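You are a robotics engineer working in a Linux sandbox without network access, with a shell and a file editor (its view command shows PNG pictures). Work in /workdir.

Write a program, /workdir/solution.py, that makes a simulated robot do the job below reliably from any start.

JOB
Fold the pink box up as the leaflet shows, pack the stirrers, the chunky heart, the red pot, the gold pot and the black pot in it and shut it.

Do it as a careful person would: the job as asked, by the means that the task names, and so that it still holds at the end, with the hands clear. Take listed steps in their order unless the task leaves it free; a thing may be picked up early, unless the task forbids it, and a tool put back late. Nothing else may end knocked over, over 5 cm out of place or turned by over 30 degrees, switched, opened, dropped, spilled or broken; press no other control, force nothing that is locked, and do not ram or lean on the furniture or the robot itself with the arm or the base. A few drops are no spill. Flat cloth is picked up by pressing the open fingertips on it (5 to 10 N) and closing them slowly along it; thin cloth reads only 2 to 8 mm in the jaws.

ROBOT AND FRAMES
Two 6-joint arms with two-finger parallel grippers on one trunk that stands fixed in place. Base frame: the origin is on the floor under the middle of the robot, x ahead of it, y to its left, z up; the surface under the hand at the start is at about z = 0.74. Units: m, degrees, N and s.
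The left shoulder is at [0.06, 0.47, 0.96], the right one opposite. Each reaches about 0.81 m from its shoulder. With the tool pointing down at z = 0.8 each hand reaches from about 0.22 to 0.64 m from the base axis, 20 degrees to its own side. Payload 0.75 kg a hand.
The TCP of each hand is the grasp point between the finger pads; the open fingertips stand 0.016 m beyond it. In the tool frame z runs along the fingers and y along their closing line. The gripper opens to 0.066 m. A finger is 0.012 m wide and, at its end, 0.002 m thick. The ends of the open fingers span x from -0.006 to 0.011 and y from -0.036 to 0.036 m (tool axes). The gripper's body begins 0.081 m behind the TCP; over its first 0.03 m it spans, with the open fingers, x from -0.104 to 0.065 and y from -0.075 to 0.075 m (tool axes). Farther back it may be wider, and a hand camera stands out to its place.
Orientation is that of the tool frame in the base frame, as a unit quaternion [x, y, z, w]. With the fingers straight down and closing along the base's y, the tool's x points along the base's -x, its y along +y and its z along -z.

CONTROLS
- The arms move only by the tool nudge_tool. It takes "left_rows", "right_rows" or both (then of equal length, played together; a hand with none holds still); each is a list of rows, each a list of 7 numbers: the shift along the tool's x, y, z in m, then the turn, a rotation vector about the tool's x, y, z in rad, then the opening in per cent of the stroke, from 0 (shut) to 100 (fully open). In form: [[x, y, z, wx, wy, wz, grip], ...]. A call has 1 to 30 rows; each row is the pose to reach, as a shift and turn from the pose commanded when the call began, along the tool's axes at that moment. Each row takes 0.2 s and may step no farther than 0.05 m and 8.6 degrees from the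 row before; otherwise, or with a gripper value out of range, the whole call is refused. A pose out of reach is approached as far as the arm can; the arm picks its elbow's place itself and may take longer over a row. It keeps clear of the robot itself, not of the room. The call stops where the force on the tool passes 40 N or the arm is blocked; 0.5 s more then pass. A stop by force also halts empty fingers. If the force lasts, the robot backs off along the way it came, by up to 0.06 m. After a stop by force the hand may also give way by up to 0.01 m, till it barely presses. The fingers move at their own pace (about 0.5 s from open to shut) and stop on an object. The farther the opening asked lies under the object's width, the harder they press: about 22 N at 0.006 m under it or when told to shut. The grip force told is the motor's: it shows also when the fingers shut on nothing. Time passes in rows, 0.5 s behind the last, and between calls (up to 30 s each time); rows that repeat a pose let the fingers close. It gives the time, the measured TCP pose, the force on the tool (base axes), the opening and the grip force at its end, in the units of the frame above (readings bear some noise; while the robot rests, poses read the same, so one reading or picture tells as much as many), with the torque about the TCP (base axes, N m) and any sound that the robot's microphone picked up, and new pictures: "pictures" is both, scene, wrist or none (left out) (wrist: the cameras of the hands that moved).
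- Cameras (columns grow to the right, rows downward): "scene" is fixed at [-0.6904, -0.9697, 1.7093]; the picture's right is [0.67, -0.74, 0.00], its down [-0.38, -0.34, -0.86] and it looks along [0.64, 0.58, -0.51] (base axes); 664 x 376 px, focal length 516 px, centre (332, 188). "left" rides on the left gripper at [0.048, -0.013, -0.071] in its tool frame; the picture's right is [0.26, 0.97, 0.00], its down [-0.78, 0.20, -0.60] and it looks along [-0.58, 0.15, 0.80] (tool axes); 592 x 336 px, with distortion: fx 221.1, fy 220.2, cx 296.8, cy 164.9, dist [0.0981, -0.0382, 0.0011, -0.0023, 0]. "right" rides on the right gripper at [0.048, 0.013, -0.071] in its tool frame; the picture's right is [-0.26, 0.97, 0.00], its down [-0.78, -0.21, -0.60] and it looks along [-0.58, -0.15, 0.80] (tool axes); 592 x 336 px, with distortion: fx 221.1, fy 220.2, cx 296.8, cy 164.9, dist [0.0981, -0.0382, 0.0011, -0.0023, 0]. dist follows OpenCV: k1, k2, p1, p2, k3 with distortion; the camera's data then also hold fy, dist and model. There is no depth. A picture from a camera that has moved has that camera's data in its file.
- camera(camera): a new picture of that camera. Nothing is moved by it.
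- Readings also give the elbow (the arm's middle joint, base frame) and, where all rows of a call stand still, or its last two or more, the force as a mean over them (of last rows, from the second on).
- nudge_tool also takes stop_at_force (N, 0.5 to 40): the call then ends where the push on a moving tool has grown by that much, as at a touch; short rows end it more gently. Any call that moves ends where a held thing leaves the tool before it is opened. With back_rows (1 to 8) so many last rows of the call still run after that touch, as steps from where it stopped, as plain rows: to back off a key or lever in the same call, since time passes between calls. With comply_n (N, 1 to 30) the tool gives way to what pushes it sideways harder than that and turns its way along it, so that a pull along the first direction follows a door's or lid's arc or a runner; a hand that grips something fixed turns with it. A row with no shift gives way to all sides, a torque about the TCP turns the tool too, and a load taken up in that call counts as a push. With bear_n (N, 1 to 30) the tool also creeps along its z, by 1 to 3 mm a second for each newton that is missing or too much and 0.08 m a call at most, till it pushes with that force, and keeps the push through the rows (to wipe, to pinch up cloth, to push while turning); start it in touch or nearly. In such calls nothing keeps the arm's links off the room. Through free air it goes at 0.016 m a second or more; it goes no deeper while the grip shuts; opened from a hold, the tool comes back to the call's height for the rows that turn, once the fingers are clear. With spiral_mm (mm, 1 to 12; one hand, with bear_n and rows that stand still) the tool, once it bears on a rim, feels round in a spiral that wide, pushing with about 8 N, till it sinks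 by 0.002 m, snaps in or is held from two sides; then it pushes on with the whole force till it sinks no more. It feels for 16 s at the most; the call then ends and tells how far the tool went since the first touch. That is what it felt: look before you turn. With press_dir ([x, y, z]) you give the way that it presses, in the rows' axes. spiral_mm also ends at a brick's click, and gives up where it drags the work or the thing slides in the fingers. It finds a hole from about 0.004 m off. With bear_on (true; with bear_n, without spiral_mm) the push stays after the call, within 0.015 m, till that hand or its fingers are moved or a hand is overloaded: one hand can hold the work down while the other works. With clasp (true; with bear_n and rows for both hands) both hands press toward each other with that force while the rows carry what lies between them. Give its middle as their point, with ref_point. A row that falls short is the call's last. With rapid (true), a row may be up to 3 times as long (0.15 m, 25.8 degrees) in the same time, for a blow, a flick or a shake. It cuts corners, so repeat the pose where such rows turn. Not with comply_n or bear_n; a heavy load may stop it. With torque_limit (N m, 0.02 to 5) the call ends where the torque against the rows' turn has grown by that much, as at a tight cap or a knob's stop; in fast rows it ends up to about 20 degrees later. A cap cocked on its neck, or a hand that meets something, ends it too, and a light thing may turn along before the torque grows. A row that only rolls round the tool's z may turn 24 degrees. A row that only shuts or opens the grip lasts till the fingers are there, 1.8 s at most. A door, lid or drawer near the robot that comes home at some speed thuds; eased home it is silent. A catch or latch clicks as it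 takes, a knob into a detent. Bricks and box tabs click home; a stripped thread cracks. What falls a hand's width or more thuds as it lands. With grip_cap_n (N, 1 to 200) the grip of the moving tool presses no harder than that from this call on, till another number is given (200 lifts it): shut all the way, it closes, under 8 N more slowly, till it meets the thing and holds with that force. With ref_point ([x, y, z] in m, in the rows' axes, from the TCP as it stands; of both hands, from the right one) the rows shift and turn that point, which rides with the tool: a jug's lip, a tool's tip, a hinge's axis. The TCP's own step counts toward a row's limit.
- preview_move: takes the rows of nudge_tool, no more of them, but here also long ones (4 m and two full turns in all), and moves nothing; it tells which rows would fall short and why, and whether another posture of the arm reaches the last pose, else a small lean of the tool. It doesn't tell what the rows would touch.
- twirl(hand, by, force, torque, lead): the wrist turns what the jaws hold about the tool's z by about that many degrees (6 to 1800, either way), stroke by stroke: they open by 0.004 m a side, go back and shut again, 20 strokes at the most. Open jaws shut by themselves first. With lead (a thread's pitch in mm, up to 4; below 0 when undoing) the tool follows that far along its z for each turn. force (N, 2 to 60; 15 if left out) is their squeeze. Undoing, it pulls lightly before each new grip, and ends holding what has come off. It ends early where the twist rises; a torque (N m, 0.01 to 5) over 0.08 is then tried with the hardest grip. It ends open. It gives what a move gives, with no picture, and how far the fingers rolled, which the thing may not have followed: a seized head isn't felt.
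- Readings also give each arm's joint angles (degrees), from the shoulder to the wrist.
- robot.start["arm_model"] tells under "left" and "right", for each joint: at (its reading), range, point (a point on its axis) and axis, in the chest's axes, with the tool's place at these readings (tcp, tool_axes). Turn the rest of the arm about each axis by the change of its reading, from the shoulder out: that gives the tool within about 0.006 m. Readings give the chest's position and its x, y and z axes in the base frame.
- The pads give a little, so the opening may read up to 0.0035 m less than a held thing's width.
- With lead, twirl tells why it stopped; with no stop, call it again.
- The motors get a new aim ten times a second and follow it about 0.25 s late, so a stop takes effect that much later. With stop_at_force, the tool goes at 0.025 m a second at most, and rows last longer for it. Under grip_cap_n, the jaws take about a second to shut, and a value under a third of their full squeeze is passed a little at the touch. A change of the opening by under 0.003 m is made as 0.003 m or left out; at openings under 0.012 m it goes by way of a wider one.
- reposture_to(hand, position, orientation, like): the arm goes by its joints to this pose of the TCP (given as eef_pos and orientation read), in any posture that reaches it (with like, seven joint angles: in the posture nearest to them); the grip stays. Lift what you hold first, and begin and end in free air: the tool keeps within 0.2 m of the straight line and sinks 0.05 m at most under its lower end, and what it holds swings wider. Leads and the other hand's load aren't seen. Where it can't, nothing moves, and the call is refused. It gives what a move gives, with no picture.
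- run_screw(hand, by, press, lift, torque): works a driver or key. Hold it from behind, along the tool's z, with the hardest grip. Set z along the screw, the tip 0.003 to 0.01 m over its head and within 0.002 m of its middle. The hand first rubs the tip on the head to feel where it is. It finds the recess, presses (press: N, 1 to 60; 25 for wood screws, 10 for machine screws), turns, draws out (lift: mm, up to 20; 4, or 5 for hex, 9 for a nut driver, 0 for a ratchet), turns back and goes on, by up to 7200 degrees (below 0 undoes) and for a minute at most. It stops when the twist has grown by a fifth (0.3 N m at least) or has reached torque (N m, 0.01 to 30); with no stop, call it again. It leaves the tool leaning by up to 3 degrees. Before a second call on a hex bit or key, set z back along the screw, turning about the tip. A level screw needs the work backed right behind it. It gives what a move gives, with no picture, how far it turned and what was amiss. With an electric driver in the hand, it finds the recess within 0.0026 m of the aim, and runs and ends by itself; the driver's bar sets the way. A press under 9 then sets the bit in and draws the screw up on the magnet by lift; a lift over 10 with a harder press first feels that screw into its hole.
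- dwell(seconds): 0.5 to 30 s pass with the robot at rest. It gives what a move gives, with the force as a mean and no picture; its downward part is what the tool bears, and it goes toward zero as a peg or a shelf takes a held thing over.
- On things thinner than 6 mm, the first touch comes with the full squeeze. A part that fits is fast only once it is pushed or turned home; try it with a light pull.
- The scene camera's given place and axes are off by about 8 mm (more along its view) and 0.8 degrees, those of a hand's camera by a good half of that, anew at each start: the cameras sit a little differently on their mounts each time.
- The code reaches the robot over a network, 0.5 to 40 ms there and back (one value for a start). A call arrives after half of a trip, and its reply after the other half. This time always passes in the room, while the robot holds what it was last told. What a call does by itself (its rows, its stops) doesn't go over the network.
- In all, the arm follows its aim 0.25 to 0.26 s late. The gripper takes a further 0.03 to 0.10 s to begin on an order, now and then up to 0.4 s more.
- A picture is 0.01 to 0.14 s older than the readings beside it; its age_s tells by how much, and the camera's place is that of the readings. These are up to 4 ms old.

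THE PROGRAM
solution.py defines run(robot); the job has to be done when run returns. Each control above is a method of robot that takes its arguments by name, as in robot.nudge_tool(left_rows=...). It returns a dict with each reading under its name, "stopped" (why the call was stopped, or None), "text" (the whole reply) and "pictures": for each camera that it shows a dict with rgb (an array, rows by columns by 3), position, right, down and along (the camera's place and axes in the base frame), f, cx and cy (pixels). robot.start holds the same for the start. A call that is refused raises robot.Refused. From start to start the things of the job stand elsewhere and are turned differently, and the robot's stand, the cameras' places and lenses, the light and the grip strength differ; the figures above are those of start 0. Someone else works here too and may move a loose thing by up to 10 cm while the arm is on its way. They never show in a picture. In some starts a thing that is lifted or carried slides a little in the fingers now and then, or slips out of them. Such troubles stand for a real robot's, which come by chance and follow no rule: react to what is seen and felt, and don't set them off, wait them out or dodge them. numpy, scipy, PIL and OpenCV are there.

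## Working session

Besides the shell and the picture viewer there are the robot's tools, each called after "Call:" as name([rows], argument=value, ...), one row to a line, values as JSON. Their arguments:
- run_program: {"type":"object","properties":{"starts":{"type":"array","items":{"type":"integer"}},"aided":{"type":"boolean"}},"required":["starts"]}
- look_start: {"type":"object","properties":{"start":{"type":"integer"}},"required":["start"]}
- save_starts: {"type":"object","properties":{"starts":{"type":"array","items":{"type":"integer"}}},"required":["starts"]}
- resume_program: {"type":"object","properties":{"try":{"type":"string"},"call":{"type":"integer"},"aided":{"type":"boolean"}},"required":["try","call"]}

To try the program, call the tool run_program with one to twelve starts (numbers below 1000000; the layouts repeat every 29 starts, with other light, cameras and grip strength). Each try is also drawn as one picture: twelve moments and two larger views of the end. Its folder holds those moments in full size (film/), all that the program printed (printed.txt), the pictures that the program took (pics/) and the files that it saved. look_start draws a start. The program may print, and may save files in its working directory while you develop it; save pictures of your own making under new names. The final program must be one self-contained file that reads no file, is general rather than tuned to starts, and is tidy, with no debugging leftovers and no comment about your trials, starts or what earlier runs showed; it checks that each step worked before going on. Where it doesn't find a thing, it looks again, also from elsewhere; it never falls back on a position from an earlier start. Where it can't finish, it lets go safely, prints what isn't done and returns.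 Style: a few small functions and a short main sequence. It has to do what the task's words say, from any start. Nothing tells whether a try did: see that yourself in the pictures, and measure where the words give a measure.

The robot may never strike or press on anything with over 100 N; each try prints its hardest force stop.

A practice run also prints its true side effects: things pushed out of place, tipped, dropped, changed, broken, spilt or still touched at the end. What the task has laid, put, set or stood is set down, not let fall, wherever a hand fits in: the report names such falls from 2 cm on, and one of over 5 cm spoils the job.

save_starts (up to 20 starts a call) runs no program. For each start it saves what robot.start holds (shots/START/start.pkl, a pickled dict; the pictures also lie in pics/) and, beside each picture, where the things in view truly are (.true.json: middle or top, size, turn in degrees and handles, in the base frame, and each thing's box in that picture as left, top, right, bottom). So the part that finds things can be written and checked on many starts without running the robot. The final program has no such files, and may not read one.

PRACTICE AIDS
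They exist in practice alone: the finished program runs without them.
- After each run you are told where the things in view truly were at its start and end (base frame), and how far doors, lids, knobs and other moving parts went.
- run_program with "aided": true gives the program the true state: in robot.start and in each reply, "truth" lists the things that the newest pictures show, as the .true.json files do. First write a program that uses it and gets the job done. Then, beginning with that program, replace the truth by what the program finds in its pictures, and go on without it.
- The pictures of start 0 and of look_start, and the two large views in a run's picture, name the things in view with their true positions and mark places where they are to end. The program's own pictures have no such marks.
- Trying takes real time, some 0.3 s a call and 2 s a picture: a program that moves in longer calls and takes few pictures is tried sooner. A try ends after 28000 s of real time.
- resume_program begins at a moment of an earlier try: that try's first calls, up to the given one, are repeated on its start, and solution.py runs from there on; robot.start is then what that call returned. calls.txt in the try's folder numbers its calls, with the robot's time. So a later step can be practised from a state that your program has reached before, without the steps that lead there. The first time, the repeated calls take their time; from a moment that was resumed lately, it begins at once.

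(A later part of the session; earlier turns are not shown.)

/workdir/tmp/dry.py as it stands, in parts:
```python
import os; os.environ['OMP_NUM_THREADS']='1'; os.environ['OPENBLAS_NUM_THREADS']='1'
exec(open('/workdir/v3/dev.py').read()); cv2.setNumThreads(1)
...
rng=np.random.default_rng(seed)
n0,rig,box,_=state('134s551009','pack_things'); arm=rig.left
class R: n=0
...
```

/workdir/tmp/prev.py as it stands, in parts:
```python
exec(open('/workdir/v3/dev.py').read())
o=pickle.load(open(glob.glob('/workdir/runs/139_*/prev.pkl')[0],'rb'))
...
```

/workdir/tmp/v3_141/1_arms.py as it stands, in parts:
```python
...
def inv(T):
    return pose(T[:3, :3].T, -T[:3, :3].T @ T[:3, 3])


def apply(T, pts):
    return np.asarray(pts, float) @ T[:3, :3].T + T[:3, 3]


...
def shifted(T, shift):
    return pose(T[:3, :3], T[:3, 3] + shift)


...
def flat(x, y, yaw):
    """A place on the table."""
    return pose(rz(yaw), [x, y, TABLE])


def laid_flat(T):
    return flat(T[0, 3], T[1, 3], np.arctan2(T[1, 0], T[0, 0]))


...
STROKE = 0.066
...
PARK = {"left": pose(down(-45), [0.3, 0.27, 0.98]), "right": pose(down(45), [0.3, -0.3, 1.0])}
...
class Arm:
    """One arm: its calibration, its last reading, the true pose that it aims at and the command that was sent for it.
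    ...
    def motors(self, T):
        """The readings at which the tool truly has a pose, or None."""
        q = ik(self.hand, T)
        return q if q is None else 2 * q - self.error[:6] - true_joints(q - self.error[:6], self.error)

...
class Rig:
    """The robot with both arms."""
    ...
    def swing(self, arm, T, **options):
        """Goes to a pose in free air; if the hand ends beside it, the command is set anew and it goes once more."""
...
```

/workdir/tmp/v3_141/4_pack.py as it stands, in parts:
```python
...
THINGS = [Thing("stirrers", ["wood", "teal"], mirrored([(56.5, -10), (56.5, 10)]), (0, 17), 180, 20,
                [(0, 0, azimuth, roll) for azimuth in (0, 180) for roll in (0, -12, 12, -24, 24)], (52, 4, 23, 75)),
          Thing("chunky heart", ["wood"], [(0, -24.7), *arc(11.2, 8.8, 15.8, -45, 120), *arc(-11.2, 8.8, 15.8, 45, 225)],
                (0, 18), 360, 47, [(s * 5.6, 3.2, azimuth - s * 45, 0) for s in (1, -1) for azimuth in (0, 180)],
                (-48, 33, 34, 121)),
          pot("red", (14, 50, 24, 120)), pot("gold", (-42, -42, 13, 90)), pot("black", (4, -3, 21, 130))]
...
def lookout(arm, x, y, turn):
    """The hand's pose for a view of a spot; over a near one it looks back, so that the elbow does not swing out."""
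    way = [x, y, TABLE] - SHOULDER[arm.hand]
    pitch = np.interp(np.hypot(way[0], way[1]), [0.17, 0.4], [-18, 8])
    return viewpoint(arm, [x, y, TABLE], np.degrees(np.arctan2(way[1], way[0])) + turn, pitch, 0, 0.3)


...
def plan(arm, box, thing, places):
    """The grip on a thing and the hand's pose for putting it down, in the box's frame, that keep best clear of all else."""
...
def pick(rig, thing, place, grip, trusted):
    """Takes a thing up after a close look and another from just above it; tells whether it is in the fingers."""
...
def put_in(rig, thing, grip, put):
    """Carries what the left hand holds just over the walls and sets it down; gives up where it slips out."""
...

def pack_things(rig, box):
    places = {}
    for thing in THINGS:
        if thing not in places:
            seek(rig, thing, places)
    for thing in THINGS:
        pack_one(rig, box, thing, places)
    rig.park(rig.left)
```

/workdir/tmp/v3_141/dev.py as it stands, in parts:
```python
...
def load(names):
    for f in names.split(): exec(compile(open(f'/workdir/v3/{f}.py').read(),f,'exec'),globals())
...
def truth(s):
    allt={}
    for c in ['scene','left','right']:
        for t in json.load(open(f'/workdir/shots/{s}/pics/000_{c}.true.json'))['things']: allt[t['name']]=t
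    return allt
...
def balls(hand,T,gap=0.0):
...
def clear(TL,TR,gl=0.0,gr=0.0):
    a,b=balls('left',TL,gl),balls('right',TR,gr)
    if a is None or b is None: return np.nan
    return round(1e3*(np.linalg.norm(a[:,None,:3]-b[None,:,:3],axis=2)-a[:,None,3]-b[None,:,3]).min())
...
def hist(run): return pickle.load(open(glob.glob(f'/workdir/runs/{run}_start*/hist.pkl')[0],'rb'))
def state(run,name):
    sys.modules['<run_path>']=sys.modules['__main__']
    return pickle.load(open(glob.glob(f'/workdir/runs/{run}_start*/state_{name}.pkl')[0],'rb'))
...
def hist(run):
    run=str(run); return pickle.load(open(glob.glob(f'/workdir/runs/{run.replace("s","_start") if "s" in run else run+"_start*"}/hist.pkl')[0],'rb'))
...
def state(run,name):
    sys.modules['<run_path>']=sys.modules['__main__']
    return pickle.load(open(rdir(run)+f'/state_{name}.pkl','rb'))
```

```bash
cd /workdir && python3 - <<'E'
exec(open('v3/dev.py').read())
for s in range(29):
    T=truth(s); l=T.get('box leaflet')
    if s==0: print(list(T), l)
    print(s, l and (l['centre'],l['size'],l['yaw']), [(n[:5],T[n]['centre'][:2]) for n in ('stirrers','chunky heart','red pot','gold pot','black pot') if n in T and T[n]['centre'][0]>.5])
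E
sed -n 60,455p solution.py
```

```text
['pink box', 'stirrers', 'pink box inside', 'chunky heart', 'red pot', 'gold pot', 'black pot', 'pink box right side', 'pink box front wall', 'pink box back wall', 'pink box right front ear', 'pink box wall top', 'pink box inner wall', 'pink box left side', 'pink box left front ear', 'pink box left back ear'] None
0 None []
1 None [('stirr', [0.511, 0.105]), ('red p', [0.533, 0.252])]
2 None [('gold ', [0.52, 0.116]), ('black', [0.525, 0.27])]
3 None [('black', [0.558, 0.278])]
4 None [('red p', [0.527, 0.258]), ('gold ', [0.601, 0.267]), ('black', [0.541, 0.185])]
5 None [('black', [0.545, 0.132])]
6 None [('stirr', [0.563, 0.289])]
7 None [('stirr', [0.528, 0.24]), ('chunk', [0.631, 0.252])]
8 None [('chunk', [0.565, 0.283])]
9 None [('red p', [0.543, 0.114]), ('black', [0.653, 0.201])]
10 None [('gold ', [0.64, 0.243])]
11 None [('gold ', [0.585, 0.246]), ('black', [0.507, 0.189])]
12 None [('stirr', [0.558, 0.147])]
13 None []
14 None [('stirr', [0.536, 0.284]), ('black', [0.522, 0.186])]
15 ([0.615, -0.063, 0.873], [0.42, 0.193, 0.265], -90.0) []
16 None [('stirr', [0.503, 0.084])]
17 None [('stirr', [0.55, 0.141]), ('chunk', [0.576, 0.313])]
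18 None [('gold ', [0.58, 0.227])]
19 None [('stirr', [0.526, 0.321]), ('chunk', [0.501, 0.216])]
20 None [('chunk', [0.579, 0.203])]
21 None [('stirr', [0.573, 0.274]), ('gold ', [0.506, 0.387])]
22 None [('stirr', [0.599, 0.216])]
23 None [('black', [0.509, 0.165])]
24 None [('gold ', [0.567, 0.196])]
25 None [('stirr', [0.579, 0.313]), ('black', [0.57, 0.146])]
26 None [('stirr', [0.555, 0.223]), ('chunk', [0.59, 0.353])]
27 None [('gold ', [0.506, 0.173])]
28 None [('stirr', [0.624, 0.24]), ('chunk', [0.537, 0.172])]

def apply(T, pts):
    return np.asarray(pts, float) @ T[:3, :3].T + T[:3, 3]


def twist(x):
    return pose(rotmat(x[:3]), x[3:6])


def shifted(T, shift):
    return pose(T[:3, :3], T[:3, 3] + shift)


def raised(T, height):
    return shifted(T, height * Z)


def flat(x, y, yaw):
    """A place on the table."""
    return pose(rz(yaw), [x, y, TABLE])


def laid_flat(T):
    return flat(T[0, 3], T[1, 3], np.arctan2(T[1, 0], T[0, 0]))


def slid(T, x):
    """The place after a shift and a turn in its own plane."""
    return T @ pose(rz(x[2]), [x[0], x[1], 0])


def blend(A, B, t):
    return pose(A[:3, :3] @ rotmat(t * rotvec(A[:3, :3].T @ B[:3, :3])), A[:3, 3] + t * (B[:3, 3] - A[:3, 3]))


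def apart(A, B):
    """The distance and the angle between two poses."""
    return np.linalg.norm(A[:3, 3] - B[:3, 3]), np.linalg.norm(rotvec(A[:3, :3].T @ B[:3, :3]))


def subdivide(ways, step, turn):
    """Marks (leg, fraction) that cut lists of poses into steps of at most the given length and turn."""
    marks = []
    for i, legs in enumerate(zip(*[zip(way, way[1:]) for way in ways])):
        count = int(max(max(d / step, a / turn) for d, a in (apart(*leg) for leg in legs))) + 1
        marks += [(i, (k + 1) / count) for k in range(count)]
    return marks


def along_lines(lines, spacing):
    """Points spread over line segments, with the segments' directions."""
    pts, directions = [], []
    for a, b in lines:
        count = int(np.linalg.norm(b - a) / spacing) - 1
        pts += [a + (b - a) * (i + 1) / (count + 1) for i in range(count)]
        directions += [unit(b - a)] * count
    return np.array(pts), np.array(directions)


def solve(residuals, spread, scale, start, rounds=5):
    """Robust least squares with a normal prior of the given spread around zero."""
    x = np.array(start, float)
    for _ in range(rounds):
        r = residuals(x)
        J = np.column_stack([(residuals(x + 1e-3 * step) - r) * 1e3 for step in np.diag(spread)])
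        z = x / spread
        for _ in range(6):
            w = 0.25 / (scale**2 + (r + J @ (z - x / spread))**2)
            z = np.linalg.solve(J.T @ (w[:, None] * J) + np.eye(len(x)), J.T @ (w * (J @ (x / spread) - r)))
        settled, x = np.abs(z - x / spread).max() < 0.02, z * spread
        if settled:
            break
    return x


# -------------------------------------------------------------------------------------------------------- kinematics

SIGN = {"left": -1.0, "right": 1.0}
SHOULDER = {hand: np.array([0.06, -0.47 * sign, 0.96]) for hand, sign in SIGN.items()}
UPPER, UPPER_LEAN, FORE, HAND = np.hypot(0.0594, 0.3), np.arctan2(0.0594, 0.3), 0.3, 0.2
TOOL_AXES = np.array([[0, 0, 1.0], [0, 1, 0], [-1, 0, 0]])
LIMITS = np.radians([[-175, 175], [-104, 70], [2, 178], [-168, 168], [-105, 126], [-168, 168]])
COMPLIANCE = np.array([0.007, 0.0038, 0.0044, 0.025, 0.027, 0.05])
FRICTION = np.radians([0.27, 0.53, 0.46, 0.15, 0.15, 0.3])
STROKE = 0.066
TIP = np.array([0.004, 0.0, 0.016])


def elbow_at(hand, q):
    return SHOULDER[hand] + rz(SIGN[hand] * q[0]) @ ry(q[1] + UPPER_LEAN)[:, 2] * UPPER


def fk(hand, q):
    s = SIGN[hand]
    R = rz(s * q[0]) @ ry(q[1] + q[2] - np.pi / 2)
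    wrist = elbow_at(hand, q) + R[:, 0] * FORE
    R = R @ rx(s * q[3]) @ ry(q[4]) @ rx(s * q[5])
    return pose(R @ TOOL_AXES, wrist + R[:, 0] * HAND)


def ik(hand, T):
    """The joint angles for a pose of the tool, or None where it is too far away."""
    s, wrist = SIGN[hand], T[:3, 3] - HAND * T[:3, 2] - SHOULDER[hand]
    d = np.linalg.norm(wrist)
    if d > UPPER + FORE - 1e-4:
        return None
    yaw, line = np.arctan2(wrist[1], wrist[0]), np.arctan2(np.hypot(wrist[0], wrist[1]), wrist[2])
    upper = line - np.arccos((UPPER**2 + d * d - FORE**2) / (2 * UPPER * d)) - UPPER_LEAN
    fore = line + np.arccos((FORE**2 + d * d - UPPER**2) / (2 * FORE * d))
    M = (rz(yaw) @ ry(fore - np.pi / 2)).T @ T[:3, :3] @ TOOL_AXES.T
    roll, pitch, spin = np.arctan2(M[1, 0], -M[2, 0]), np.arccos(np.clip(M[0, 0], -1, 1)), np.arctan2(M[0, 1], M[0, 2])
    return np.array([s * yaw, upper, fore - upper, s * roll, pitch, s * spin])


def levers(q):
    """How far the upper arm, the forearm and the hand stand out from the vertical."""
    fore = np.sin(q[1] + q[2])
    return np.sin(q[1] + UPPER_LEAN), fore, fore * np.cos(q[4]) + np.cos(q[1] + q[2]) * np.sin(q[4]) * np.cos(q[3])


def droop(q):
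    """How far the soft joints hang below their command."""
    upper, fore, hand = levers(q)
    wrist = fore * np.cos(q[3]) * np.cos(q[4]) + np.cos(q[1] + q[2]) * np.sin(q[4])
    return np.radians([0, 0.78 * upper + 0.62 * fore + 0.18 * hand, 0.69 * fore,
                       -0.7 * fore * np.sin(q[4]) * np.sin(q[3]), 0.33 * wrist, 0])


def give(hand, q, force):
    """How far the command has to lead the joints for the fingertips to push with a force."""
    if not force.any():
        return 0.0
    tip = apply(fk(hand, q), TIP)
    return COMPLIANCE * [(apply(fk(hand, q + 1e-6 * e), TIP) - tip) @ force * 1e6 for e in np.eye(6)]


def true_joints(q, error):
    """Where the joints truly stand at a reading, given their offsets and the sag of the links."""
    upper, fore, hand = levers(q)
    return q + error[:6] + [0, error[6] * (0.5 * upper + 0.5 * fore - 0.8), error[7] * (fore - 0.9), 0, error[8] * hand, 0]


def camera_pose(pic):
    u, _, vt = np.linalg.svd(np.column_stack([pic["right"], pic["down"], pic["along"]]))
    return pose(u @ vt, pic["position"])


# -------------------------------------------------------------------------------------------------------- hand poses

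def down(yaw, pitch=0.0, roll=0.0):
    """The hand pointing down and facing the azimuth `yaw`; `pitch` tilts its fingers that way."""
    return rz(np.radians(yaw)) @ ry(-np.radians(pitch)) @ rx(np.radians(roll)) @ np.diag([-1.0, 1, -1])


def slant(toward, degrees):
    """Down, leaning so that the tip goes toward a level direction."""
    a = np.radians(degrees)
    return np.sin(a) * unit([toward[0], toward[1], 0]) - np.cos(a) * Z


def hand_at(frame, tip, pointing, closing, offset=0.0):
    """The tool's pose that puts a fingertip, `offset` along the closing line from the middle, on a point of a frame."""
    z = unit(pointing)
    y = unit(closing - z * np.dot(closing, z))
    R = np.column_stack([np.cross(y, z), y, z])
    return frame @ pose(R, np.asarray(tip, float) - R @ (TIP + offset * Y))


PARK = {"left": pose(down(-45), [0.3, 0.27, 0.98]), "right": pose(down(45), [0.3, -0.3, 1.0])}


# -------------------------------------------------------------------------------------------------------------- arms

class Arm:
    """One arm: its calibration, its last reading, the true pose that it aims at and the command that was sent for it.

    `error` holds six joint offsets, three sags and the six errors of the camera's mount; `balance` its colour gains."""

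    def __init__(self, hand, start):
        self.hand, self.error, self.balance = hand, np.zeros(15), np.ones(3)
        self.grip, self.push = STROKE, np.zeros(3)
        self.note(start)
        self.reset()
        self.mount = inv(self.read) @ camera_pose(start["pictures"][hand])

    def note(self, reply):
        turn = Rotation.from_quat(reply[f"{self.hand}_orientation"]).as_matrix()
        self.read = pose(turn, reply[f"{self.hand}_eef_pos"])
        self.q = np.radians(np.delete(reply[f"{self.hand}_joint angles"], 2))
        self.gap, self.squeeze = reply[f"{self.hand}_finger_gap"], reply[f"{self.hand}_gripper_force"]
        self.force = np.array(reply[f"{self.hand}_contact_force"])

    def reset(self):
        """Takes the last reading for the aim and for a guess at the command."""
        self.aim, self.aim_q, self.lead = self.tool(), self.q, np.zeros(6)
        self.command, self.in_step = self.read, False

    def correction(self, q, error):
        return fk(self.hand, true_joints(q, error)) @ inv(fk(self.hand, q))

    def tool(self):
        return self.correction(self.q, self.error) @ self.read

    def tip(self, frame, offset=0.0):
        return apply(inv(frame) @ self.tool(), TIP + offset * Y)

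    def motors(self, T):
        """The readings at which the tool truly has a pose, or None."""
        q = ik(self.hand, T)
        return q if q is None else 2 * q - self.error[:6] - true_joints(q - self.error[:6], self.error)

    def reaches(self, T, margin=0.04, elbow=0.3):
        q = self.motors(T)
        if q is None:
            return False
        return bool(np.all((q > LIMITS[:, 0] + margin) & (q < LIMITS[:, 1] - margin)) and q[2] > elbow and q[4] > 0.12)

    def at_ease(self, T):
        return self.reaches(T, elbow=0.52)

    def within_reach(self, T):
        """The pose, drawn back toward the shoulder till the arm reaches it with ease."""
        for _ in range(40):
            if self.at_ease(T):
                break
            T = shifted(T, 0.01 * unit((SHOULDER[self.hand] - T[:3, 3]) * [1, 1, 0]))
        return T

    def must_reach(self, path):
        if not all(self.reaches(T, 0.0) for T in path):
            raise Trouble(f"the {self.hand} arm does not reach {path[-1][:3, 3].round(3)}")

    def way_to(self, T):
        """Poses on the way to a pose, with the wrist rolling the way that its stop allows."""
        self.must_reach([T])
        roll = SIGN[self.hand] * (self.motors(T)[5] - self.aim_q[5])
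        return [blend(self.aim @ pose(rz(roll)), T, t) @ pose(rz(roll * (t - 1))) for t in np.linspace(0, 1, 9)[1:]]

    def commands(self, path, push):
        """The commands for a path of true poses, leading each joint by its friction and its load."""
        commands, before = [], self.push
        self.push = before if push is None else np.array(push, float)
        for i, T in enumerate(path):
            q = self.motors(T)
            self.lead = np.clip(self.lead + (q - self.aim_q) / np.radians(0.15), -1, 1)
            self.aim, self.aim_q = T, q
            force = before + (self.push - before) * (i + 1) / len(path)
            commands.append(fk(self.hand, q + self.lead * FRICTION - droop(q) + give(self.hand, q, force)))
        return commands

    def rows(self, plan):
        """The rows of one call for a list of (command, opening)."""
        steps = [(inv(self.command) @ T, np.clip(100 * gap / STROKE, 0, 100)) for T, gap in plan]
        self.command, self.grip = plan[-1]
        return [np.r_[step[:3, 3], rotvec(step[:3, :3]), opening].tolist() for step, opening in steps]


class Rig:
    """The robot with both arms."""

    def __init__(self, robot):
        self.robot, self.clicks, self.stopped = robot, 0, ""
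        self.left, self.right = self.arms = [Arm(hand, robot.start) for hand in SIGN]
        self.regain(self.arms)

    def call(self, name, **args):
        reply = getattr(self.robot, name)(**args)
        self.clicks += str(reply.get("heard")).count("click")
        for arm in self.arms:
            if f"{arm.hand}_eef_pos" in reply:
                arm.note(reply)
        return reply

    def look(self, arm):
        return View(self.call("camera", camera=arm.hand)["pictures"][arm.hand], arm)

    def hold(self, arm):
        """Commands the joints to stay where they are, which makes the command known; in a tight spot that is refused."""
        arm.reset()
        T = fk(arm.hand, arm.q - droop(arm.q))
        with suppress(self.robot.Refused):
            self.call("reposture_to", hand=arm.hand, position=T[:3, 3].tolist(),
                      orientation=Rotation.from_matrix(T[:3, :3]).as_quat().tolist(),
                      like=np.degrees(np.insert(arm.q, 2, 0)).tolist())
            arm.command, arm.in_step = T, True

    def regain(self, halted, others=()):
        """Sets the commands anew after a stop. The halted hands cease to push, the others push again."""
        for arm in self.arms:
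            if arm in halted or arm in others:
                self.hold(arm)
        for arm in halted:
            arm.push = np.zeros(3)
        for arm in others:
            if arm.push.any():
                self.press(arm, arm.push)

    def wait(self, seconds):
        stopped = self.call("dwell", seconds=seconds)["stopped"]
        if stopped:
            self.regain([arm for arm in self.arms if arm.hand in stopped], self.arms)

    def send(self, plans, **options):
        """Plays equally long lists of (command, opening), one for each arm; tells whether they ran to their end."""
        ways = {arm: [arm.command] + [T for T, _ in plan] for arm, plan in plans.items()}
        marks = subdivide(ways.values(), 0.048, 0.145)
        self.stopped = ""
        for first in range(0, len(marks), 30):
            rows = {f"{arm.hand}_rows": arm.rows([(blend(ways[arm][i], plan[i][0], t), plan[i][1])
                                                  for i, t in marks[first:first + 30]]) for arm, plan in plans.items()}
            reply = self.call("nudge_tool", **rows, **options)
            if reply["stopped"] or "out of reach" in reply["text"]:
                self.regain(plans, self.arms if reply["stopped"] else ())
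                self.stopped = reply["stopped"] or ""
                return False
        return True

    def move(self, paths, gaps=None, pushes=None, speed=0.03, **options):
        """Leads arms through equally long lists of true poses, at most `speed` metres a row.

        An arm's opening is one value or one for each pose; its push grows evenly to the given force."""
        ways = {arm: [arm.aim, *path] for arm, path in paths.items()}
        marks = subdivide(ways.values(), min(speed, 0.034), min(0.115, 8 * speed))
        paths, plans = {arm: [blend(way[i], way[i + 1], t) for i, t in marks] for arm, way in ways.items()}, {}
        for arm, path in paths.items():
            arm.must_reach(path)
        for arm, path in paths.items():
            gap = (gaps or {}).get(arm, arm.grip)
            openings = [arm.grip, *gap] if np.ndim(gap) else [gap] * len(ways[arm])
            openings = np.interp([i + t for i, t in marks], range(len(openings)), openings)
            plans[arm] = list(zip(arm.commands(path, (pushes or {}).get(arm)), openings))
        return self.send(plans, **options)

    def go(self, arm, *poses, gap=None, push=None, **options):
        return self.move({arm: poses}, None if gap is None else {arm: gap}, {arm: push}, **options)

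    def insist(self, arm, *poses, rows=1, **options):
        """Goes through poses, or stays at one for some rows, also if card that slides in the fingers ends the call."""
        for _ in range(5):
            self.go(arm, *poses * rows, **options)
            if "left the tool" not in self.stopped:
                return

    def swing(self, arm, T, **options):
        """Goes to a pose in free air; if the hand ends beside it, the command is set anew and it goes once more."""
        for _ in range(2):
            if not arm.in_step:
                self.hold(arm)
            self.go(arm, *arm.way_to(T), **options)
            if apart(arm.tool(), T)[0] < 0.006:
                return
            arm.in_step = False

    def press(self, arm, force):
        self.go(arm, arm.aim, arm.aim, push=force)

    def park(self, arm):
        """Takes a hand up and aside."""
        if apart(arm.aim, PARK[arm.hand])[0] > 0.05:
            if arm.aim[2, 3] < TABLE + 0.12:
                self.go(arm, arm.within_reach(raised(arm.aim, TABLE + 0.13 - arm.aim[2, 3])), push=0 * Z)
            self.swing(arm, PARK[arm.hand])


# --------------------------------------------------------------------------------------------------- the box's shape

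CARD = 0.0026
SIDE = {1: "right", -1: "left"}
END = {1: "back", -1: "front"}


def mirrored(half):
    return half + [(-x, y) for x, y in half[::-1]]


def design():
    """Each panel's parent and its outline in the flat blank (mm), whose first and last corner lie on the crease."""
    inner = [(93.6, -144.4), (91.6, -193.8), (70, -193.8), (66, -196.7), (38, -196.7), (34, -193.8)]
    wing = [(92.4, 141.7), (111.2, 153), (124.4, 170.3), (135.2, 191.5), (135.2, 278), (92.4, 294.8)]
    wall = [(96.5, -83.2), (147.7, -83.2), (147.7, 83.2), (96.5, 83.2)]
    ear = [(100, 83.2), (100, 142.7), (135.7, 142.7), (145.8, 122.8), (145.8, 83.2)]
    panels = {"base": (None, mirrored([(96.5, 86.5), (96.5, -86.5)])),
              "front wall": ("base", mirrored([(97.5, -86.5), (97.5, -137.5)])),
              "wall top": ("front wall", mirrored([(95.5, -137.5), (95.5, -144.4)])),
              "inner wall": ("wall top", mirrored(inner)),
              "back wall": ("base", mirrored([(96.3, 86.5), (96.3, 137.7)])),
              "lid": ("back wall", mirrored([(92.4, 137.7), (92.4, 300.5)])),
              "lid flap": ("lid", mirrored([(87.7, 300.5), (75.6, 344.1)]))}
    for s, side in SIDE.items():
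        panels[f"{side} lid wing"] = ("lid", [(s * x, y) for x, y in wing])
        panels[f"{side} side"] = ("base", [(s * x, y) for x, y in wall])
        for t, end in END.items():
            panels[f"{side} {end} ear"] = (f"{side} side", [(s * x, t * y) for x, y in ear])
    return panels
```

```bash
cd /workdir && cat > tmp/leafshift.py <<'E'
"""leafshift.py GLOB...: shift of the leaflet in px in each film frame"""
import glob,cv2,numpy as np,sys
sift=cv2.SIFT_create(contrastThreshold=0.02)
def feats(c):
    hsv=cv2.cvtColor(c,cv2.COLOR_BGR2HSV); m=((hsv[...,2]>150)&(hsv[...,1]<70)).astype(np.uint8)
    m=cv2.morphologyEx(m,cv2.MORPH_CLOSE,np.ones((21,21),np.uint8))
    g=cv2.resize(cv2.cvtColor(c,cv2.COLOR_BGR2GRAY),None,fx=2,fy=2,interpolation=cv2.INTER_CUBIC)
    return sift.detectAndCompute(g,cv2.resize(m*255,None,fx=2,fy=2))
def shift(a,b):
    (ka,da),(kb,db)=a,b
    mm=[x for x,y in cv2.BFMatcher().knnMatch(da,db,k=2) if x.distance<.7*y.distance]
    r=np.linalg.norm(np.array([np.subtract(kb[x.trainIdx].pt,ka[x.queryIdx].pt) for x in mm])/2,axis=1); r=r[r<30]
    moved=r[r>1.0]
    return np.median(moved) if len(moved)>max(12,.3*len(r)) else 0
for g in sys.argv[1:]:
  for d in sorted(glob.glob(f'/workdir/runs/{g}')):
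    fs=sorted(glob.glob(d+'/film/*'))
    if len(fs)<12: continue
    F=[feats(cv2.imread(fs[k])) for k in (0,4,5,9,11)]
    s=[shift(F[0],F[1]),shift(F[1],F[2]),shift(F[2],F[3]),shift(F[3],F[4]),shift(F[0],F[4])]
    if s[-1]>0: print(d.split('/')[-1],'L',int(d.split('start')[-1])%29,'0-4/4-5/5-9/9-11/all',np.round(s,1))
E
python3 tmp/leafshift.py '100_*' '101_*' '106_*' '117_*' '118_*' '119_*' '126_*' '127_*' '133_*' '141_*' '142_*'; python3 - <<'E'
import cv2,glob,numpy as np
fs=sorted(glob.glob('runs/106_start184/film/*'))
cv2.imwrite('tmp/leaf2.png',np.hstack([cv2.resize(cv2.imread(fs[k])[20:300,220:560],None,fx=1.5,fy=1.5) for k in (9,10,11)]))
E
```

```text
100_start157 L 12 0-4/4-5/5-9/9-11/all [1.7 0.  0.  0.  1.4]
100_start159 L 14 0-4/4-5/5-9/9-11/all [2.6 0.  0.  0.  2.4]
100_start160 L 15 0-4/4-5/5-9/9-11/all [3.9 0.  0.  0.  1.9]
101_start173 L 28 0-4/4-5/5-9/9-11/all [4.3 0.  0.  0.  4.2]
101_start174 L 0 0-4/4-5/5-9/9-11/all [1.6 0.  0.  0.  1.3]
106_start176 L 2 0-4/4-5/5-9/9-11/all [0.  0.  0.  2.6 2.7]
106_start177 L 3 0-4/4-5/5-9/9-11/all [2.6 0.  0.  0.  2.6]
106_start179 L 5 0-4/4-5/5-9/9-11/all [2.9 0.  0.  1.8 2.6]
106_start180 L 6 0-4/4-5/5-9/9-11/all [4.9 0.  0.  0.  4.8]
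106_start183 L 9 0-4/4-5/5-9/9-11/all [4.  0.  0.  0.  3.8]
106_start184 L 10 0-4/4-5/5-9/9-11/all [ 1.9  0.   0.  14.1 14.1]
117_start67 L 9 0-4/4-5/5-9/9-11/all [3.9 0.  0.  1.7 4. ]
117_start70 L 12 0-4/4-5/5-9/9-11/all [1.5 0.  0.  0.  1.5]
117_start72 L 14 0-4/4-5/5-9/9-11/all [2.4 0.  0.  0.  2.4]
118_start188 L 14 0-4/4-5/5-9/9-11/all [2.7 0.  0.  1.8 2.7]
119_start202 L 28 0-4/4-5/5-9/9-11/all [3.3 0.  0.  0.  3.1]
119_start203 L 0 0-4/4-5/5-9/9-11/all [2.9 0.  0.  0.  2.5]
119_start206 L 3 0-4/4-5/5-9/9-11/all [2.6 0.  0.  3.2 2.3]
126_start208 L 5 0-4/4-5/5-9/9-11/all [6.9 0.  0.  0.  7.1]
126_start209 L 6 0-4/4-5/5-9/9-11/all [2.8 0.  0.  2.2 2.1]
126_start212 L 9 0-4/4-5/5-9/9-11/all [5.4 0.  0.  1.5 5.3]
126_start217 L 14 0-4/4-5/5-9/9-11/all [2.7 0.  0.  0.  2.2]
126_start218 L 15 0-4/4-5/5-9/9-11/all [0.  1.7 0.  0.  2. ]
127_start231 L 28 0-4/4-5/5-9/9-11/all [2.5 0.  0.  2.2 2.5]
133_start551009 L 9 0-4/4-5/5-9/9-11/all [4.6 0.  0.  0.  4.6]
133_start638012 L 12 0-4/4-5/5-9/9-11/all [1.8 0.  0.  0.  1.7]
133_start696014 L 14 0-4/4-5/5-9/9-11/all [2.2 0.  0.  0.  2. ]
133_start725015 L 15 0-4/4-5/5-9/9-11/all [0.  1.4 0.  0.  1.2]
141_start56727 L 3 0-4/4-5/5-9/9-11/all [1.7 0.  0.  0.  1.4]
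142_start108933 L 9 0-4/4-5/5-9/9-11/all [4.  0.  0.  0.  4.2]
142_start152438 L 14 0-4/4-5/5-9/9-11/all [3.  0.  0.  0.  2.8]
142_start161139 L 15 0-4/4-5/5-9/9-11/all [3.2 3.9 0.  1.7 3.8]
142_start74129 L 5 0-4/4-5/5-9/9-11/all [3.9 0.  0.  2.7 3.7]
142_start82830 L 6 0-4/4-5/5-9/9-11/all [3.6 0.  0.  0.  3.1]
```

View /workdir/tmp/leaf2.png

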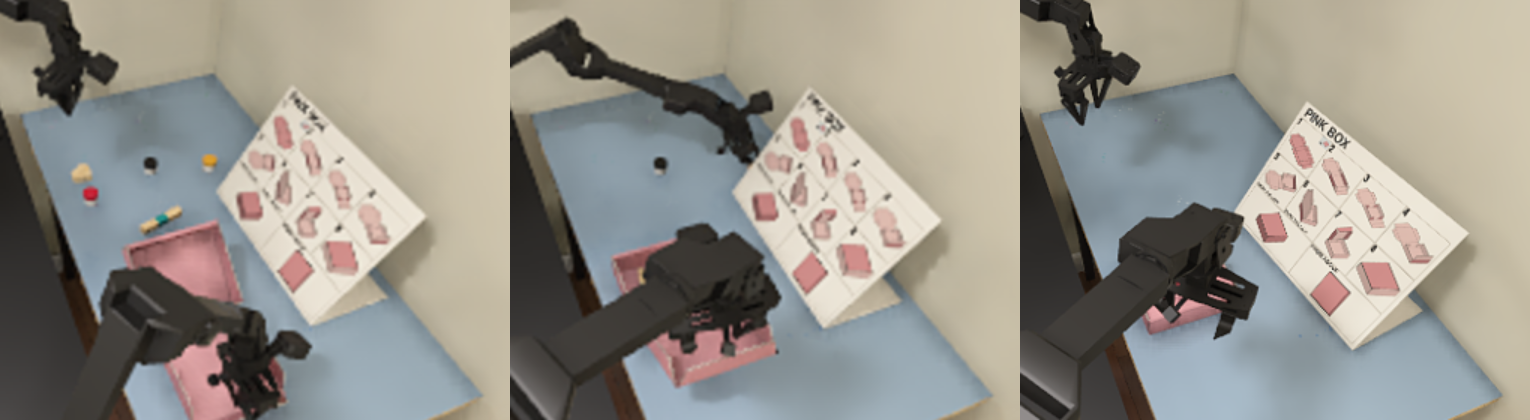

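```bash
cd /workdir && python3 - <<'E'
import glob,pickle,collections,numpy as np
L=collections.defaultdict(list)
for p in sorted(glob.glob('runs/1[0-4]*/hist.pkl')):
    s=int(p.split('start')[1].split('/')[0])
    try: h=pickle.load(open(p,'rb'))
    except Exception as e: continue
    seen=[(n,t) for n,c,r in h for t in (r.get('truth') or []) if t['name']=='box leaflet']
    if seen: L[s%29].append((p.split('/')[1],seen[0][0],seen[0][1]['centre'],seen[0][1]['yaw'],seen[-1][0],seen[-1][1]['centre'],seen[0][1]['size']))
for k in sorted(L): print(k,*L[k][0], [tuple(x[2][:2]) for x in L[k][1:4]])
pickle.dump({k:v[0] for k,v in L.items()},open('tmp/leaflets.pkl','wb'))
E
```

```text
0 119_start203 10 [0.68, -0.137, 0.873] -93.0 483 [0.686, -0.138, 0.873] [0.42, 0.193, 0.265] []
1 119_start204 31 [0.698, -0.08, 0.873] -91.0 258 [0.698, -0.08, 0.873] [0.42, 0.193, 0.265] [(0.698, -0.08), (0.698, -0.08), (0.698, -0.08)]
2 111_start176 10 [0.677, -0.13, 0.873] -84.0 477 [0.677, -0.13, 0.873] [0.42, 0.193, 0.265] [(0.677, -0.13)]
3 111_start61 20 [0.685, -0.013, 0.873] -90.0 630 [0.687, -0.013, 0.873] [0.42, 0.193, 0.265] [(0.685, -0.013)]
4 119_start207 240 [0.736, -0.111, 0.873] -93.0 240 [0.736, -0.111, 0.873] [0.42, 0.193, 0.265] []
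5 111_start63 9 [0.683, -0.045, 0.873] -90.0 666 [0.693, -0.046, 0.873] [0.42, 0.193, 0.265] [(0.683, -0.045)]
6 111_start64 20 [0.67, -0.032, 0.873] -88.0 248 [0.683, -0.031, 0.873] [0.42, 0.193, 0.265] [(0.67, -0.032)]
7 111_start65 602 [0.748, -0.075, 0.873] -90.0 605 [0.748, -0.075, 0.873] [0.42, 0.193, 0.265] [(0.748, -0.075)]
8 111_start182 225 [0.688, -0.064, 0.873] -91.0 247 [0.688, -0.064, 0.873] [0.42, 0.193, 0.265] [(0.688, -0.064), (0.688, -0.064)]
9 110_start38 24 [0.728, -0.057, 0.873] -87.0 177 [0.734, -0.056, 0.873] [0.42, 0.193, 0.265] [(0.728, -0.056), (0.728, -0.057), (0.728, -0.056)]
10 110_start39 20 [0.717, -0.056, 0.873] -89.0 211 [0.717, -0.056, 0.873] [0.42, 0.193, 0.265] [(0.717, -0.055), (0.717, -0.056)]
11 117_start69 31 [0.677, -0.088, 0.873] -92.0 464 [0.677, -0.088, 0.873] [0.42, 0.193, 0.265] [(0.677, -0.087)]
12 117_start70 438 [0.74, -0.149, 0.873] -89.0 467 [0.74, -0.149, 0.873] [0.42, 0.193, 0.265] [(0.739, -0.149)]
13 117_start71 31 [0.684, 0.029, 0.873] -89.0 247 [0.684, 0.029, 0.873] [0.42, 0.193, 0.265] [(0.684, 0.029)]
14 110_start43 20 [0.69, 0.011, 0.873] -90.0 307 [0.697, 0.013, 0.873] [0.42, 0.193, 0.265] [(0.69, 0.011), (0.69, 0.011)]
15 110_start44 1 [0.615, -0.063, 0.873] -90.0 322 [0.654, -0.017, 0.873] [0.42, 0.193, 0.265] [(0.615, -0.063), (0.615, -0.063)]
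18 111_start47 309 [0.742, -0.103, 0.873] -93.0 322 [0.742, -0.103, 0.873] [0.42, 0.193, 0.265] [(0.742, -0.103), (0.742, -0.103)]
19 111_start48 192 [0.726, -0.081, 0.873] -97.0 192 [0.726, -0.081, 0.873] [0.42, 0.193, 0.265] []
22 119_start196 225 [0.719, -0.11, 0.873] -91.0 661 [0.719, -0.11, 0.873] [0.42, 0.193, 0.265] [(0.719, -0.11)]
23 119_start197 31 [0.673, 0.037, 0.873] -93.0 753 [0.673, 0.037, 0.873] [0.42, 0.193, 0.265] []
24 119_start198 215 [0.725, -0.109, 0.873] -96.0 215 [0.725, -0.109, 0.873] [0.42, 0.193, 0.265] []
25 105_start170 753 [0.746, -0.056, 0.873] -92.0 757 [0.746, -0.056, 0.873] [0.42, 0.193, 0.265] []
26 119_start200 200 [0.722, -0.079, 0.873] -86.0 201 [0.722, -0.079, 0.873] [0.42, 0.193, 0.265] []
27 119_start201 24 [0.726, 0.002, 0.873] -86.0 230 [0.726, 0.002, 0.873] [0.42, 0.193, 0.265] []
28 119_start202 214 [0.727, -0.071, 0.873] -92.0 640 [0.727, -0.071, 0.873] [0.42, 0.193, 0.265] []
```

```bash
cd /workdir && tail -c 600 runs/110_start44/solution.py; python3 - <<'E'
import glob,pickle,numpy as np
for p in sorted(glob.glob('runs/1[0-4]*/hist.pkl')+glob.glob('runs/09*/hist.pkl')):
    try: h=pickle.load(open(p,'rb'))
    except Exception as e: continue
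    seen=[(n,t) for n,c,r in h for t in (r.get('truth') or []) if t['name']=='box leaflet']
    if not seen: continue
    out=[];last=None
    for n,t in seen:
        c=np.array(t['centre'][:2])
        if last is None or np.linalg.norm(c-last)>0.002: out.append((n,*t['centre'][:2],t['yaw'])); last=c
    if np.linalg.norm(np.subtract(out[-1][1:3],out[0][1:3]))>0.012: print(p.split('/')[1],out)
E
grep -n SNAP runs/110_start44/log.txt; python3 tmp/leafshift.py '110_*' '111_*' '09*' '08[25]_*'
```

```text
k wall", "lid", "lid flap") if k in TRUTH}
    log(f"[{rig.robot.n}]", " ".join(f"{short(k)}{v:.0f}" for k, v in T.items()), "t", TRUTH["pink box"]["tilt"], "R", (r.tip(frame, -STROKE / 2) * 1e3).round(), r.force.round())
_pin, _count = pin, [0]
MISS = {}
def pin(rig, arm, frame, spot, toward, lean):
    _count[0] += 1
    which = 1 + int(abs(rig.robot.start["left_eef_pos"][0]) * 1e4) % 4
    if _count[0] == which:
        log("MISSING PIN", which)
        spot = (spot[0], -0.215)
    _pin(rig, arm, frame, spot, toward, lean)
    log("pin force", arm.force)
UNTIL='roll_inner_wall'
RESUME=None
097_start34 [(10, 0.683, -0.045, -90.0), (211, 0.695, -0.046, -90.0)]
110_start44 [(1, 0.615, -0.063, -90.0), (272, 0.654, -0.017, -90.0)]
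111_start64 [(20, 0.67, -0.032, -88.0), (226, 0.683, -0.031, -90.0)]
117_start67 [(24, 0.728, -0.056, -87.0), (678, 0.74, -0.055, -86.0)]
126_start208 [(10, 0.683, -0.045, -90.0), (249, 0.701, -0.046, -91.0)]
126_start212 [(24, 0.728, -0.057, -87.0), (753, 0.745, -0.055, -88.0)]
134_start551009 [(24, 0.728, -0.056, -87.0), (744, 0.741, -0.055, -87.0)]
16:== SNAP raise_sides 32
51:== SNAP fold_ears 196
71:== SNAP raise_front 306
80:== SNAP roll_inner_wall 341
110_start38 L 9 0-4/4-5/5-9/9-11/all [5.9 0.  1.9 0.  2. ]
110_start43 L 14 0-4/4-5/5-9/9-11/all [1.4 2.  0.  0.  2.9]
110_start44 L 15 0-4/4-5/5-9/9-11/all [ 5.   0.   0.   9.7 10.3]
111_start63 L 5 0-4/4-5/5-9/9-11/all [3.6 0.  0.  0.  3.8]
111_start64 L 6 0-4/4-5/5-9/9-11/all [5.3 0.  0.  0.  4.9]
092_start148 L 3 0-4/4-5/5-9/9-11/all [1.7 0.  0.  2.3 1.3]
092_start151 L 6 0-4/4-5/5-9/9-11/all [5.  0.  0.  0.  5.1]
092_start154 L 9 0-4/4-5/5-9/9-11/all [4.2 0.  0.  2.2 4.3]
093_start154 L 9 0-4/4-5/5-9/9-11/all [3.7 0.  0.  0.  3.3]
094_start154 L 9 0-4/4-5/5-9/9-11/all [4.2 0.  0.  1.8 4.2]
097_start34 L 5 0-4/4-5/5-9/9-11/all [4.3 0.  0.  0.  4.3]
097_start35 L 6 0-4/4-5/5-9/9-11/all [4.1 0.  0.  0.  3.9]
082_start92 L 5 0-4/4-5/5-9/9-11/all [2.1 0.  0.  0.  2. ]
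082_start93 L 6 0-4/4-5/5-9/9-11/all [2.3 0.  0.  1.6 2.1]
082_start96 L 9 0-4/4-5/5-9/9-11/all [2.7 0.  0.  0.  2.5]
```

```bash
cd /workdir && nproc && python3 - <<'E'
import glob,pickle,numpy as np
n=m=0
for p in sorted(glob.glob('runs/1[0-4]*/hist.pkl')):
    h=pickle.load(open(p,'rb'))
    if not h or h[0][0]!=1 or len(h)<700: continue
    n+=1; ev=[]
    for name in ('stirrers','chunky heart','red pot','gold pot','black pot'):
        seen=[(k,np.array(t['centre'])) for k,c,r in h for t in (r.get('truth') or []) if t['name']==name]
        for (k0,a),(k1,b) in zip(seen,seen[1:]):
            if np.linalg.norm(a-b)>0.015 and b[2]<0.76 and a[2]<0.76 and b[1]>0.04 and a[1]>0.04: ev.append((name[:4],k0,k1,a[:2].tolist(),b[:2].tolist(),round(float(np.linalg.norm(a-b)),3)))
    if ev: m+=1; print(p.split('/')[1],ev)
print(n,m)
E
cat > tmp/dryleaf.py <<'E'
import os; os.environ['OMP_NUM_THREADS']='1'; os.environ['OPENBLAS_NUM_THREADS']='1'
exec(open('/workdir/v3/dev.py').read()); cv2.setNumThreads(1)
seed,N=int(sys.argv[1]),int(sys.argv[2]); rng=np.random.default_rng(seed)
n0,rig,box,_=state('134s551009','pack_things'); arm=rig.left; arm.error[:]=0
class R: n=0
rig.robot=R; SWINGS=[]; DET=[]; log=lambda *a: DET.append(a) if 'DETOUR' in str(a[0]) else None
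P=[]; _cmd=Arm.commands
def commands(self,path,push):
    P.extend((STAGE[0],T,self.grip) for T in path); return _cmd(self,path,push)
Arm.commands=commands; STAGE=['']
def send(self,plans,**o):
    for a,p in plans.items(): a.command,a.grip=p[-1]; a.gap=max(a.grip,th.width); a.in_step=True
    return True
Rig.send=send; Rig.hold=lambda s,a:None; Arm.tool=lambda s:s.aim
def look_again(rig,thing,place,trusted): return true
LEAF=pickle.load(open('/workdir/tmp/leaflets.pkl','rb'))
def depth(L,T,gap):
    b=balls('left',T,gap)
    if b is None: return 0
    p=apply(inv(L),b[:,:3]); r=b[:,3]
    front=p[:,0]+0.0965-p[:,2]*0.193/0.265+r*1.24; side=0.21-p[:,1]+r
    return np.where((p[:,2]-r<0.265)&(p[:,0]-r<0.0965),np.minimum(front,side),-1).max()
def trial(L,places):
    global true
    P.clear(); DET.clear(); true=places[th]
    for attempt in range(4):
        STAGE[0]='look'; arm.aim=PARK['left']; arm.aim_q=arm.motors(arm.aim); rig.swing(arm,lookout(arm,*true[:2,3],0),gap=STROKE); n=len(DET)
        grip,put=plan(arm,box,th,{**places,th:true}); STAGE[0]='pick'
        if not pick(rig,th,true,grip,False): continue
        STAGE[0]='carry'; put_in(rig,th,grip,box.place@put)
        if len(DET)==n: break
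        true=laid_flat(box.place@put@inv(grip))
    return max((depth(L,T,g),s) for s,T,g in P)
names={t.name:t for t in THINGS}
cases=[(k,t) for k in LEAF for t in THINGS]
res=[]
for i in range(N or len(cases)):
    k,th=cases[i] if not N else cases[rng.integers(len(cases))]
    c,yaw=LEAF[k][2],LEAF[k][3]; L=flat(c[0],c[1],np.radians(yaw+90)); T=truth(k)
    places={t:flat(*T[t.name]['centre'][:2],np.radians(T[t.name]['yaw'])) for t in THINGS[THINGS.index(th):] if t.name in T}
    if th not in places: continue
    while N:
        a,d=rng.uniform(0,6.283),rng.uniform(0.04,0.1); new=shifted(places[th],[d*np.cos(a),d*np.sin(a),0]); p=apply(inv(L)@new,th.cloud)
        if not ((p[:,0]>-0.105)&(p[:,1]<0.22)).any() and new[1,3]>0.06: places[th]=new; break
    if places[th][0,3]<0.47: res.append(-1); continue
    try: d,s=trial(L,places)
    except Trouble as e: print('T',k,th.name,places[th][:2,3].round(3),e); continue
    res.append(d)
    if d>(0.0 if not N else 0.02): print(k,th.name,places[th][:2,3].round(3),'rel',apply(inv(L),places[th][:3,3])[:2].round(3),round(d*1e3),s,'det' if DET else '')
res=np.array(res); print(len(res),[(t,int((res>t).sum())) for t in (0,.01,.02,.03,.04,.05)])
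E
time python3 tmp/dryleaf.py 0 0
```

```text
2
102_start170 [('red ', 632, 633, [0.353, 0.252], [0.325, 0.302], 0.057)]
111_start182 [('red ', 644, 645, [0.477, 0.354], [0.526, 0.303], 0.071)]
111_start47 [('stir', 661, 662, [0.283, 0.28], [0.291, 0.225], 0.056), ('blac', 814, 815, [0.271, 0.053], [0.276, 0.068], 0.016)]
117_start68 [('stir', 649, 650, [0.451, 0.107], [0.521, 0.126], 0.073)]
117_start71 [('gold', 683, 684, [0.301, 0.194], [0.379, 0.189], 0.078)]
119_start196 [('stir', 647, 648, [0.599, 0.216], [0.652, 0.194], 0.057)]
119_start199 [('gold', 696, 697, [0.283, 0.216], [0.285, 0.128], 0.088)]
119_start201 [('gold', 683, 684, [0.506, 0.173], [0.503, 0.241], 0.068)]
119_start206 [('stir', 791, 792, [0.221, 0.054], [0.227, 0.073], 0.02), ('gold', 791, 792, [0.315, 0.103], [0.321, 0.127], 0.025), ('blac', 791, 792, [0.268, 0.063], [0.275, 0.085], 0.023)]
119_start207 [('chun', 668, 669, [0.371, 0.36], [0.471, 0.368], 0.1)]
126_start212 [('stir', 665, 666, [0.477, 0.207], [0.42, 0.171], 0.067)]
126_start215 [('blac', 339, 340, [0.415, 0.12], [0.377, 0.153], 0.05)]
48 12
122 [(0, 0), (0.01, 0), (0.02, 0), (0.03, 0), (0.04, 0), (0.05, 0)]
real	0m53.425s
user	0m53.362s
sys	0m0.048s
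```

```bash
cd /workdir && (python3 tmp/dryleaf.py 1 600 > tmp/dl1.txt 2>&1 & python3 tmp/dryleaf.py 2 600 > tmp/dl2.txt 2>&1; wait); cat tmp/dl1.txt tmp/dl2.txt
```

```text
586 [(0, 2), (0.01, 1), (0.02, 0), (0.03, 0), (0.04, 0), (0.05, 0)]
591 [(0, 1), (0.01, 0), (0.02, 0), (0.03, 0), (0.04, 0), (0.05, 0)]
```

```bash
cd /workdir && ls runs/106_start184/pics | grep png | tail -48 | tr '\n' ' '; awk '$2>1215 && $2<1290' runs/106_start184/calls.txt | tr '\n' ';'; python3 - <<'E'
import cv2,glob,json,numpy as np
fs=sorted(glob.glob('runs/106_start184/pics/*_left.png'))[-22:-4]
ims=[]
for f in fs:
    j=json.load(open(f[:-4]+'.json')); im=cv2.resize(cv2.imread(f)[::-1,::-1],None,fx=.66,fy=.66)
    cv2.putText(im,f.split('/')[-1][:3]+' '+str(np.round(j['position'],2)),(4,16),0,.5,(0,255,255),1); ims.append(im)
cv2.imwrite('tmp/leaf3.png',np.vstack([np.hstack(ims[i:i+4]) for i in range(0,16,4)]))
E
```

```text
497_right.png 514_right.png 530_right.png 532_right.png 550_right.png 566_right.png 568_right.png 576_right.png 578_right.png 580_right.png 582_left.png 584_left.png 586_left.png 588_left.png 590_left.png 592_left.png 594_left.png 596_left.png 608_left.png 610_left.png 612_left.png 614_left.png 616_left.png 628_left.png 630_left.png 633_left.png 635_left.png 637_left.png 648_left.png 650_left.png 652_left.png 654_left.png 656_left.png 663_left.png 665_left.png 667_left.png 679_left.png 681_left.png 683_left.png 685_left.png 687_left.png 698_left.png 700_left.png 704_right.png 706_left.png 717_left.png 725_left.png 736_left.png 599 1215.8 s nudge_tool;600 1217.1 s nudge_tool;601 1218.2 s nudge_tool;602 1219.3 s nudge_tool;603 1220.4 s nudge_tool;604 1224.2 s nudge_tool;605 1224.2 s camera;606 1228.0 s nudge_tool;607 1228.1 s camera;608 1230.8 s nudge_tool;609 1230.9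 s camera;610 1233.0 s nudge_tool;611 1234.4 s nudge_tool;612 1235.5 s nudge_tool;613 1237.0 s nudge_tool;614 1242.3 s nudge_tool;615 1243.9 s nudge_tool;616 1245.4 s nudge_tool;617 1246.6 s nudge_tool;618 1248.3 s nudge_tool;619 1252.1 s nudge_tool;620 1252.1 s camera;621 1256.0 s nudge_tool;622 1256.0 s camera;623 1260.2 s nudge_tool;624 1260.2 s camera;625 1264.1 s nudge_tool;626 1264.1 s camera;627 1269.1 s nudge_tool;628 1269.1 s camera;629 1271.3 s nudge_tool;630 1272.6 s nudge_tool;631 1274.2 s nudge_tool;632 1275.8 s nudge_tool;633 1281.1 s nudge_tool;634 1282.6 s nudge_tool;635 1284.1 s nudge_tool;636 1285.5 s nudge_tool;637 1287.2 s nudge_tool;638 1289.3 s nudge_tool;639 1289.3 s camera;
```

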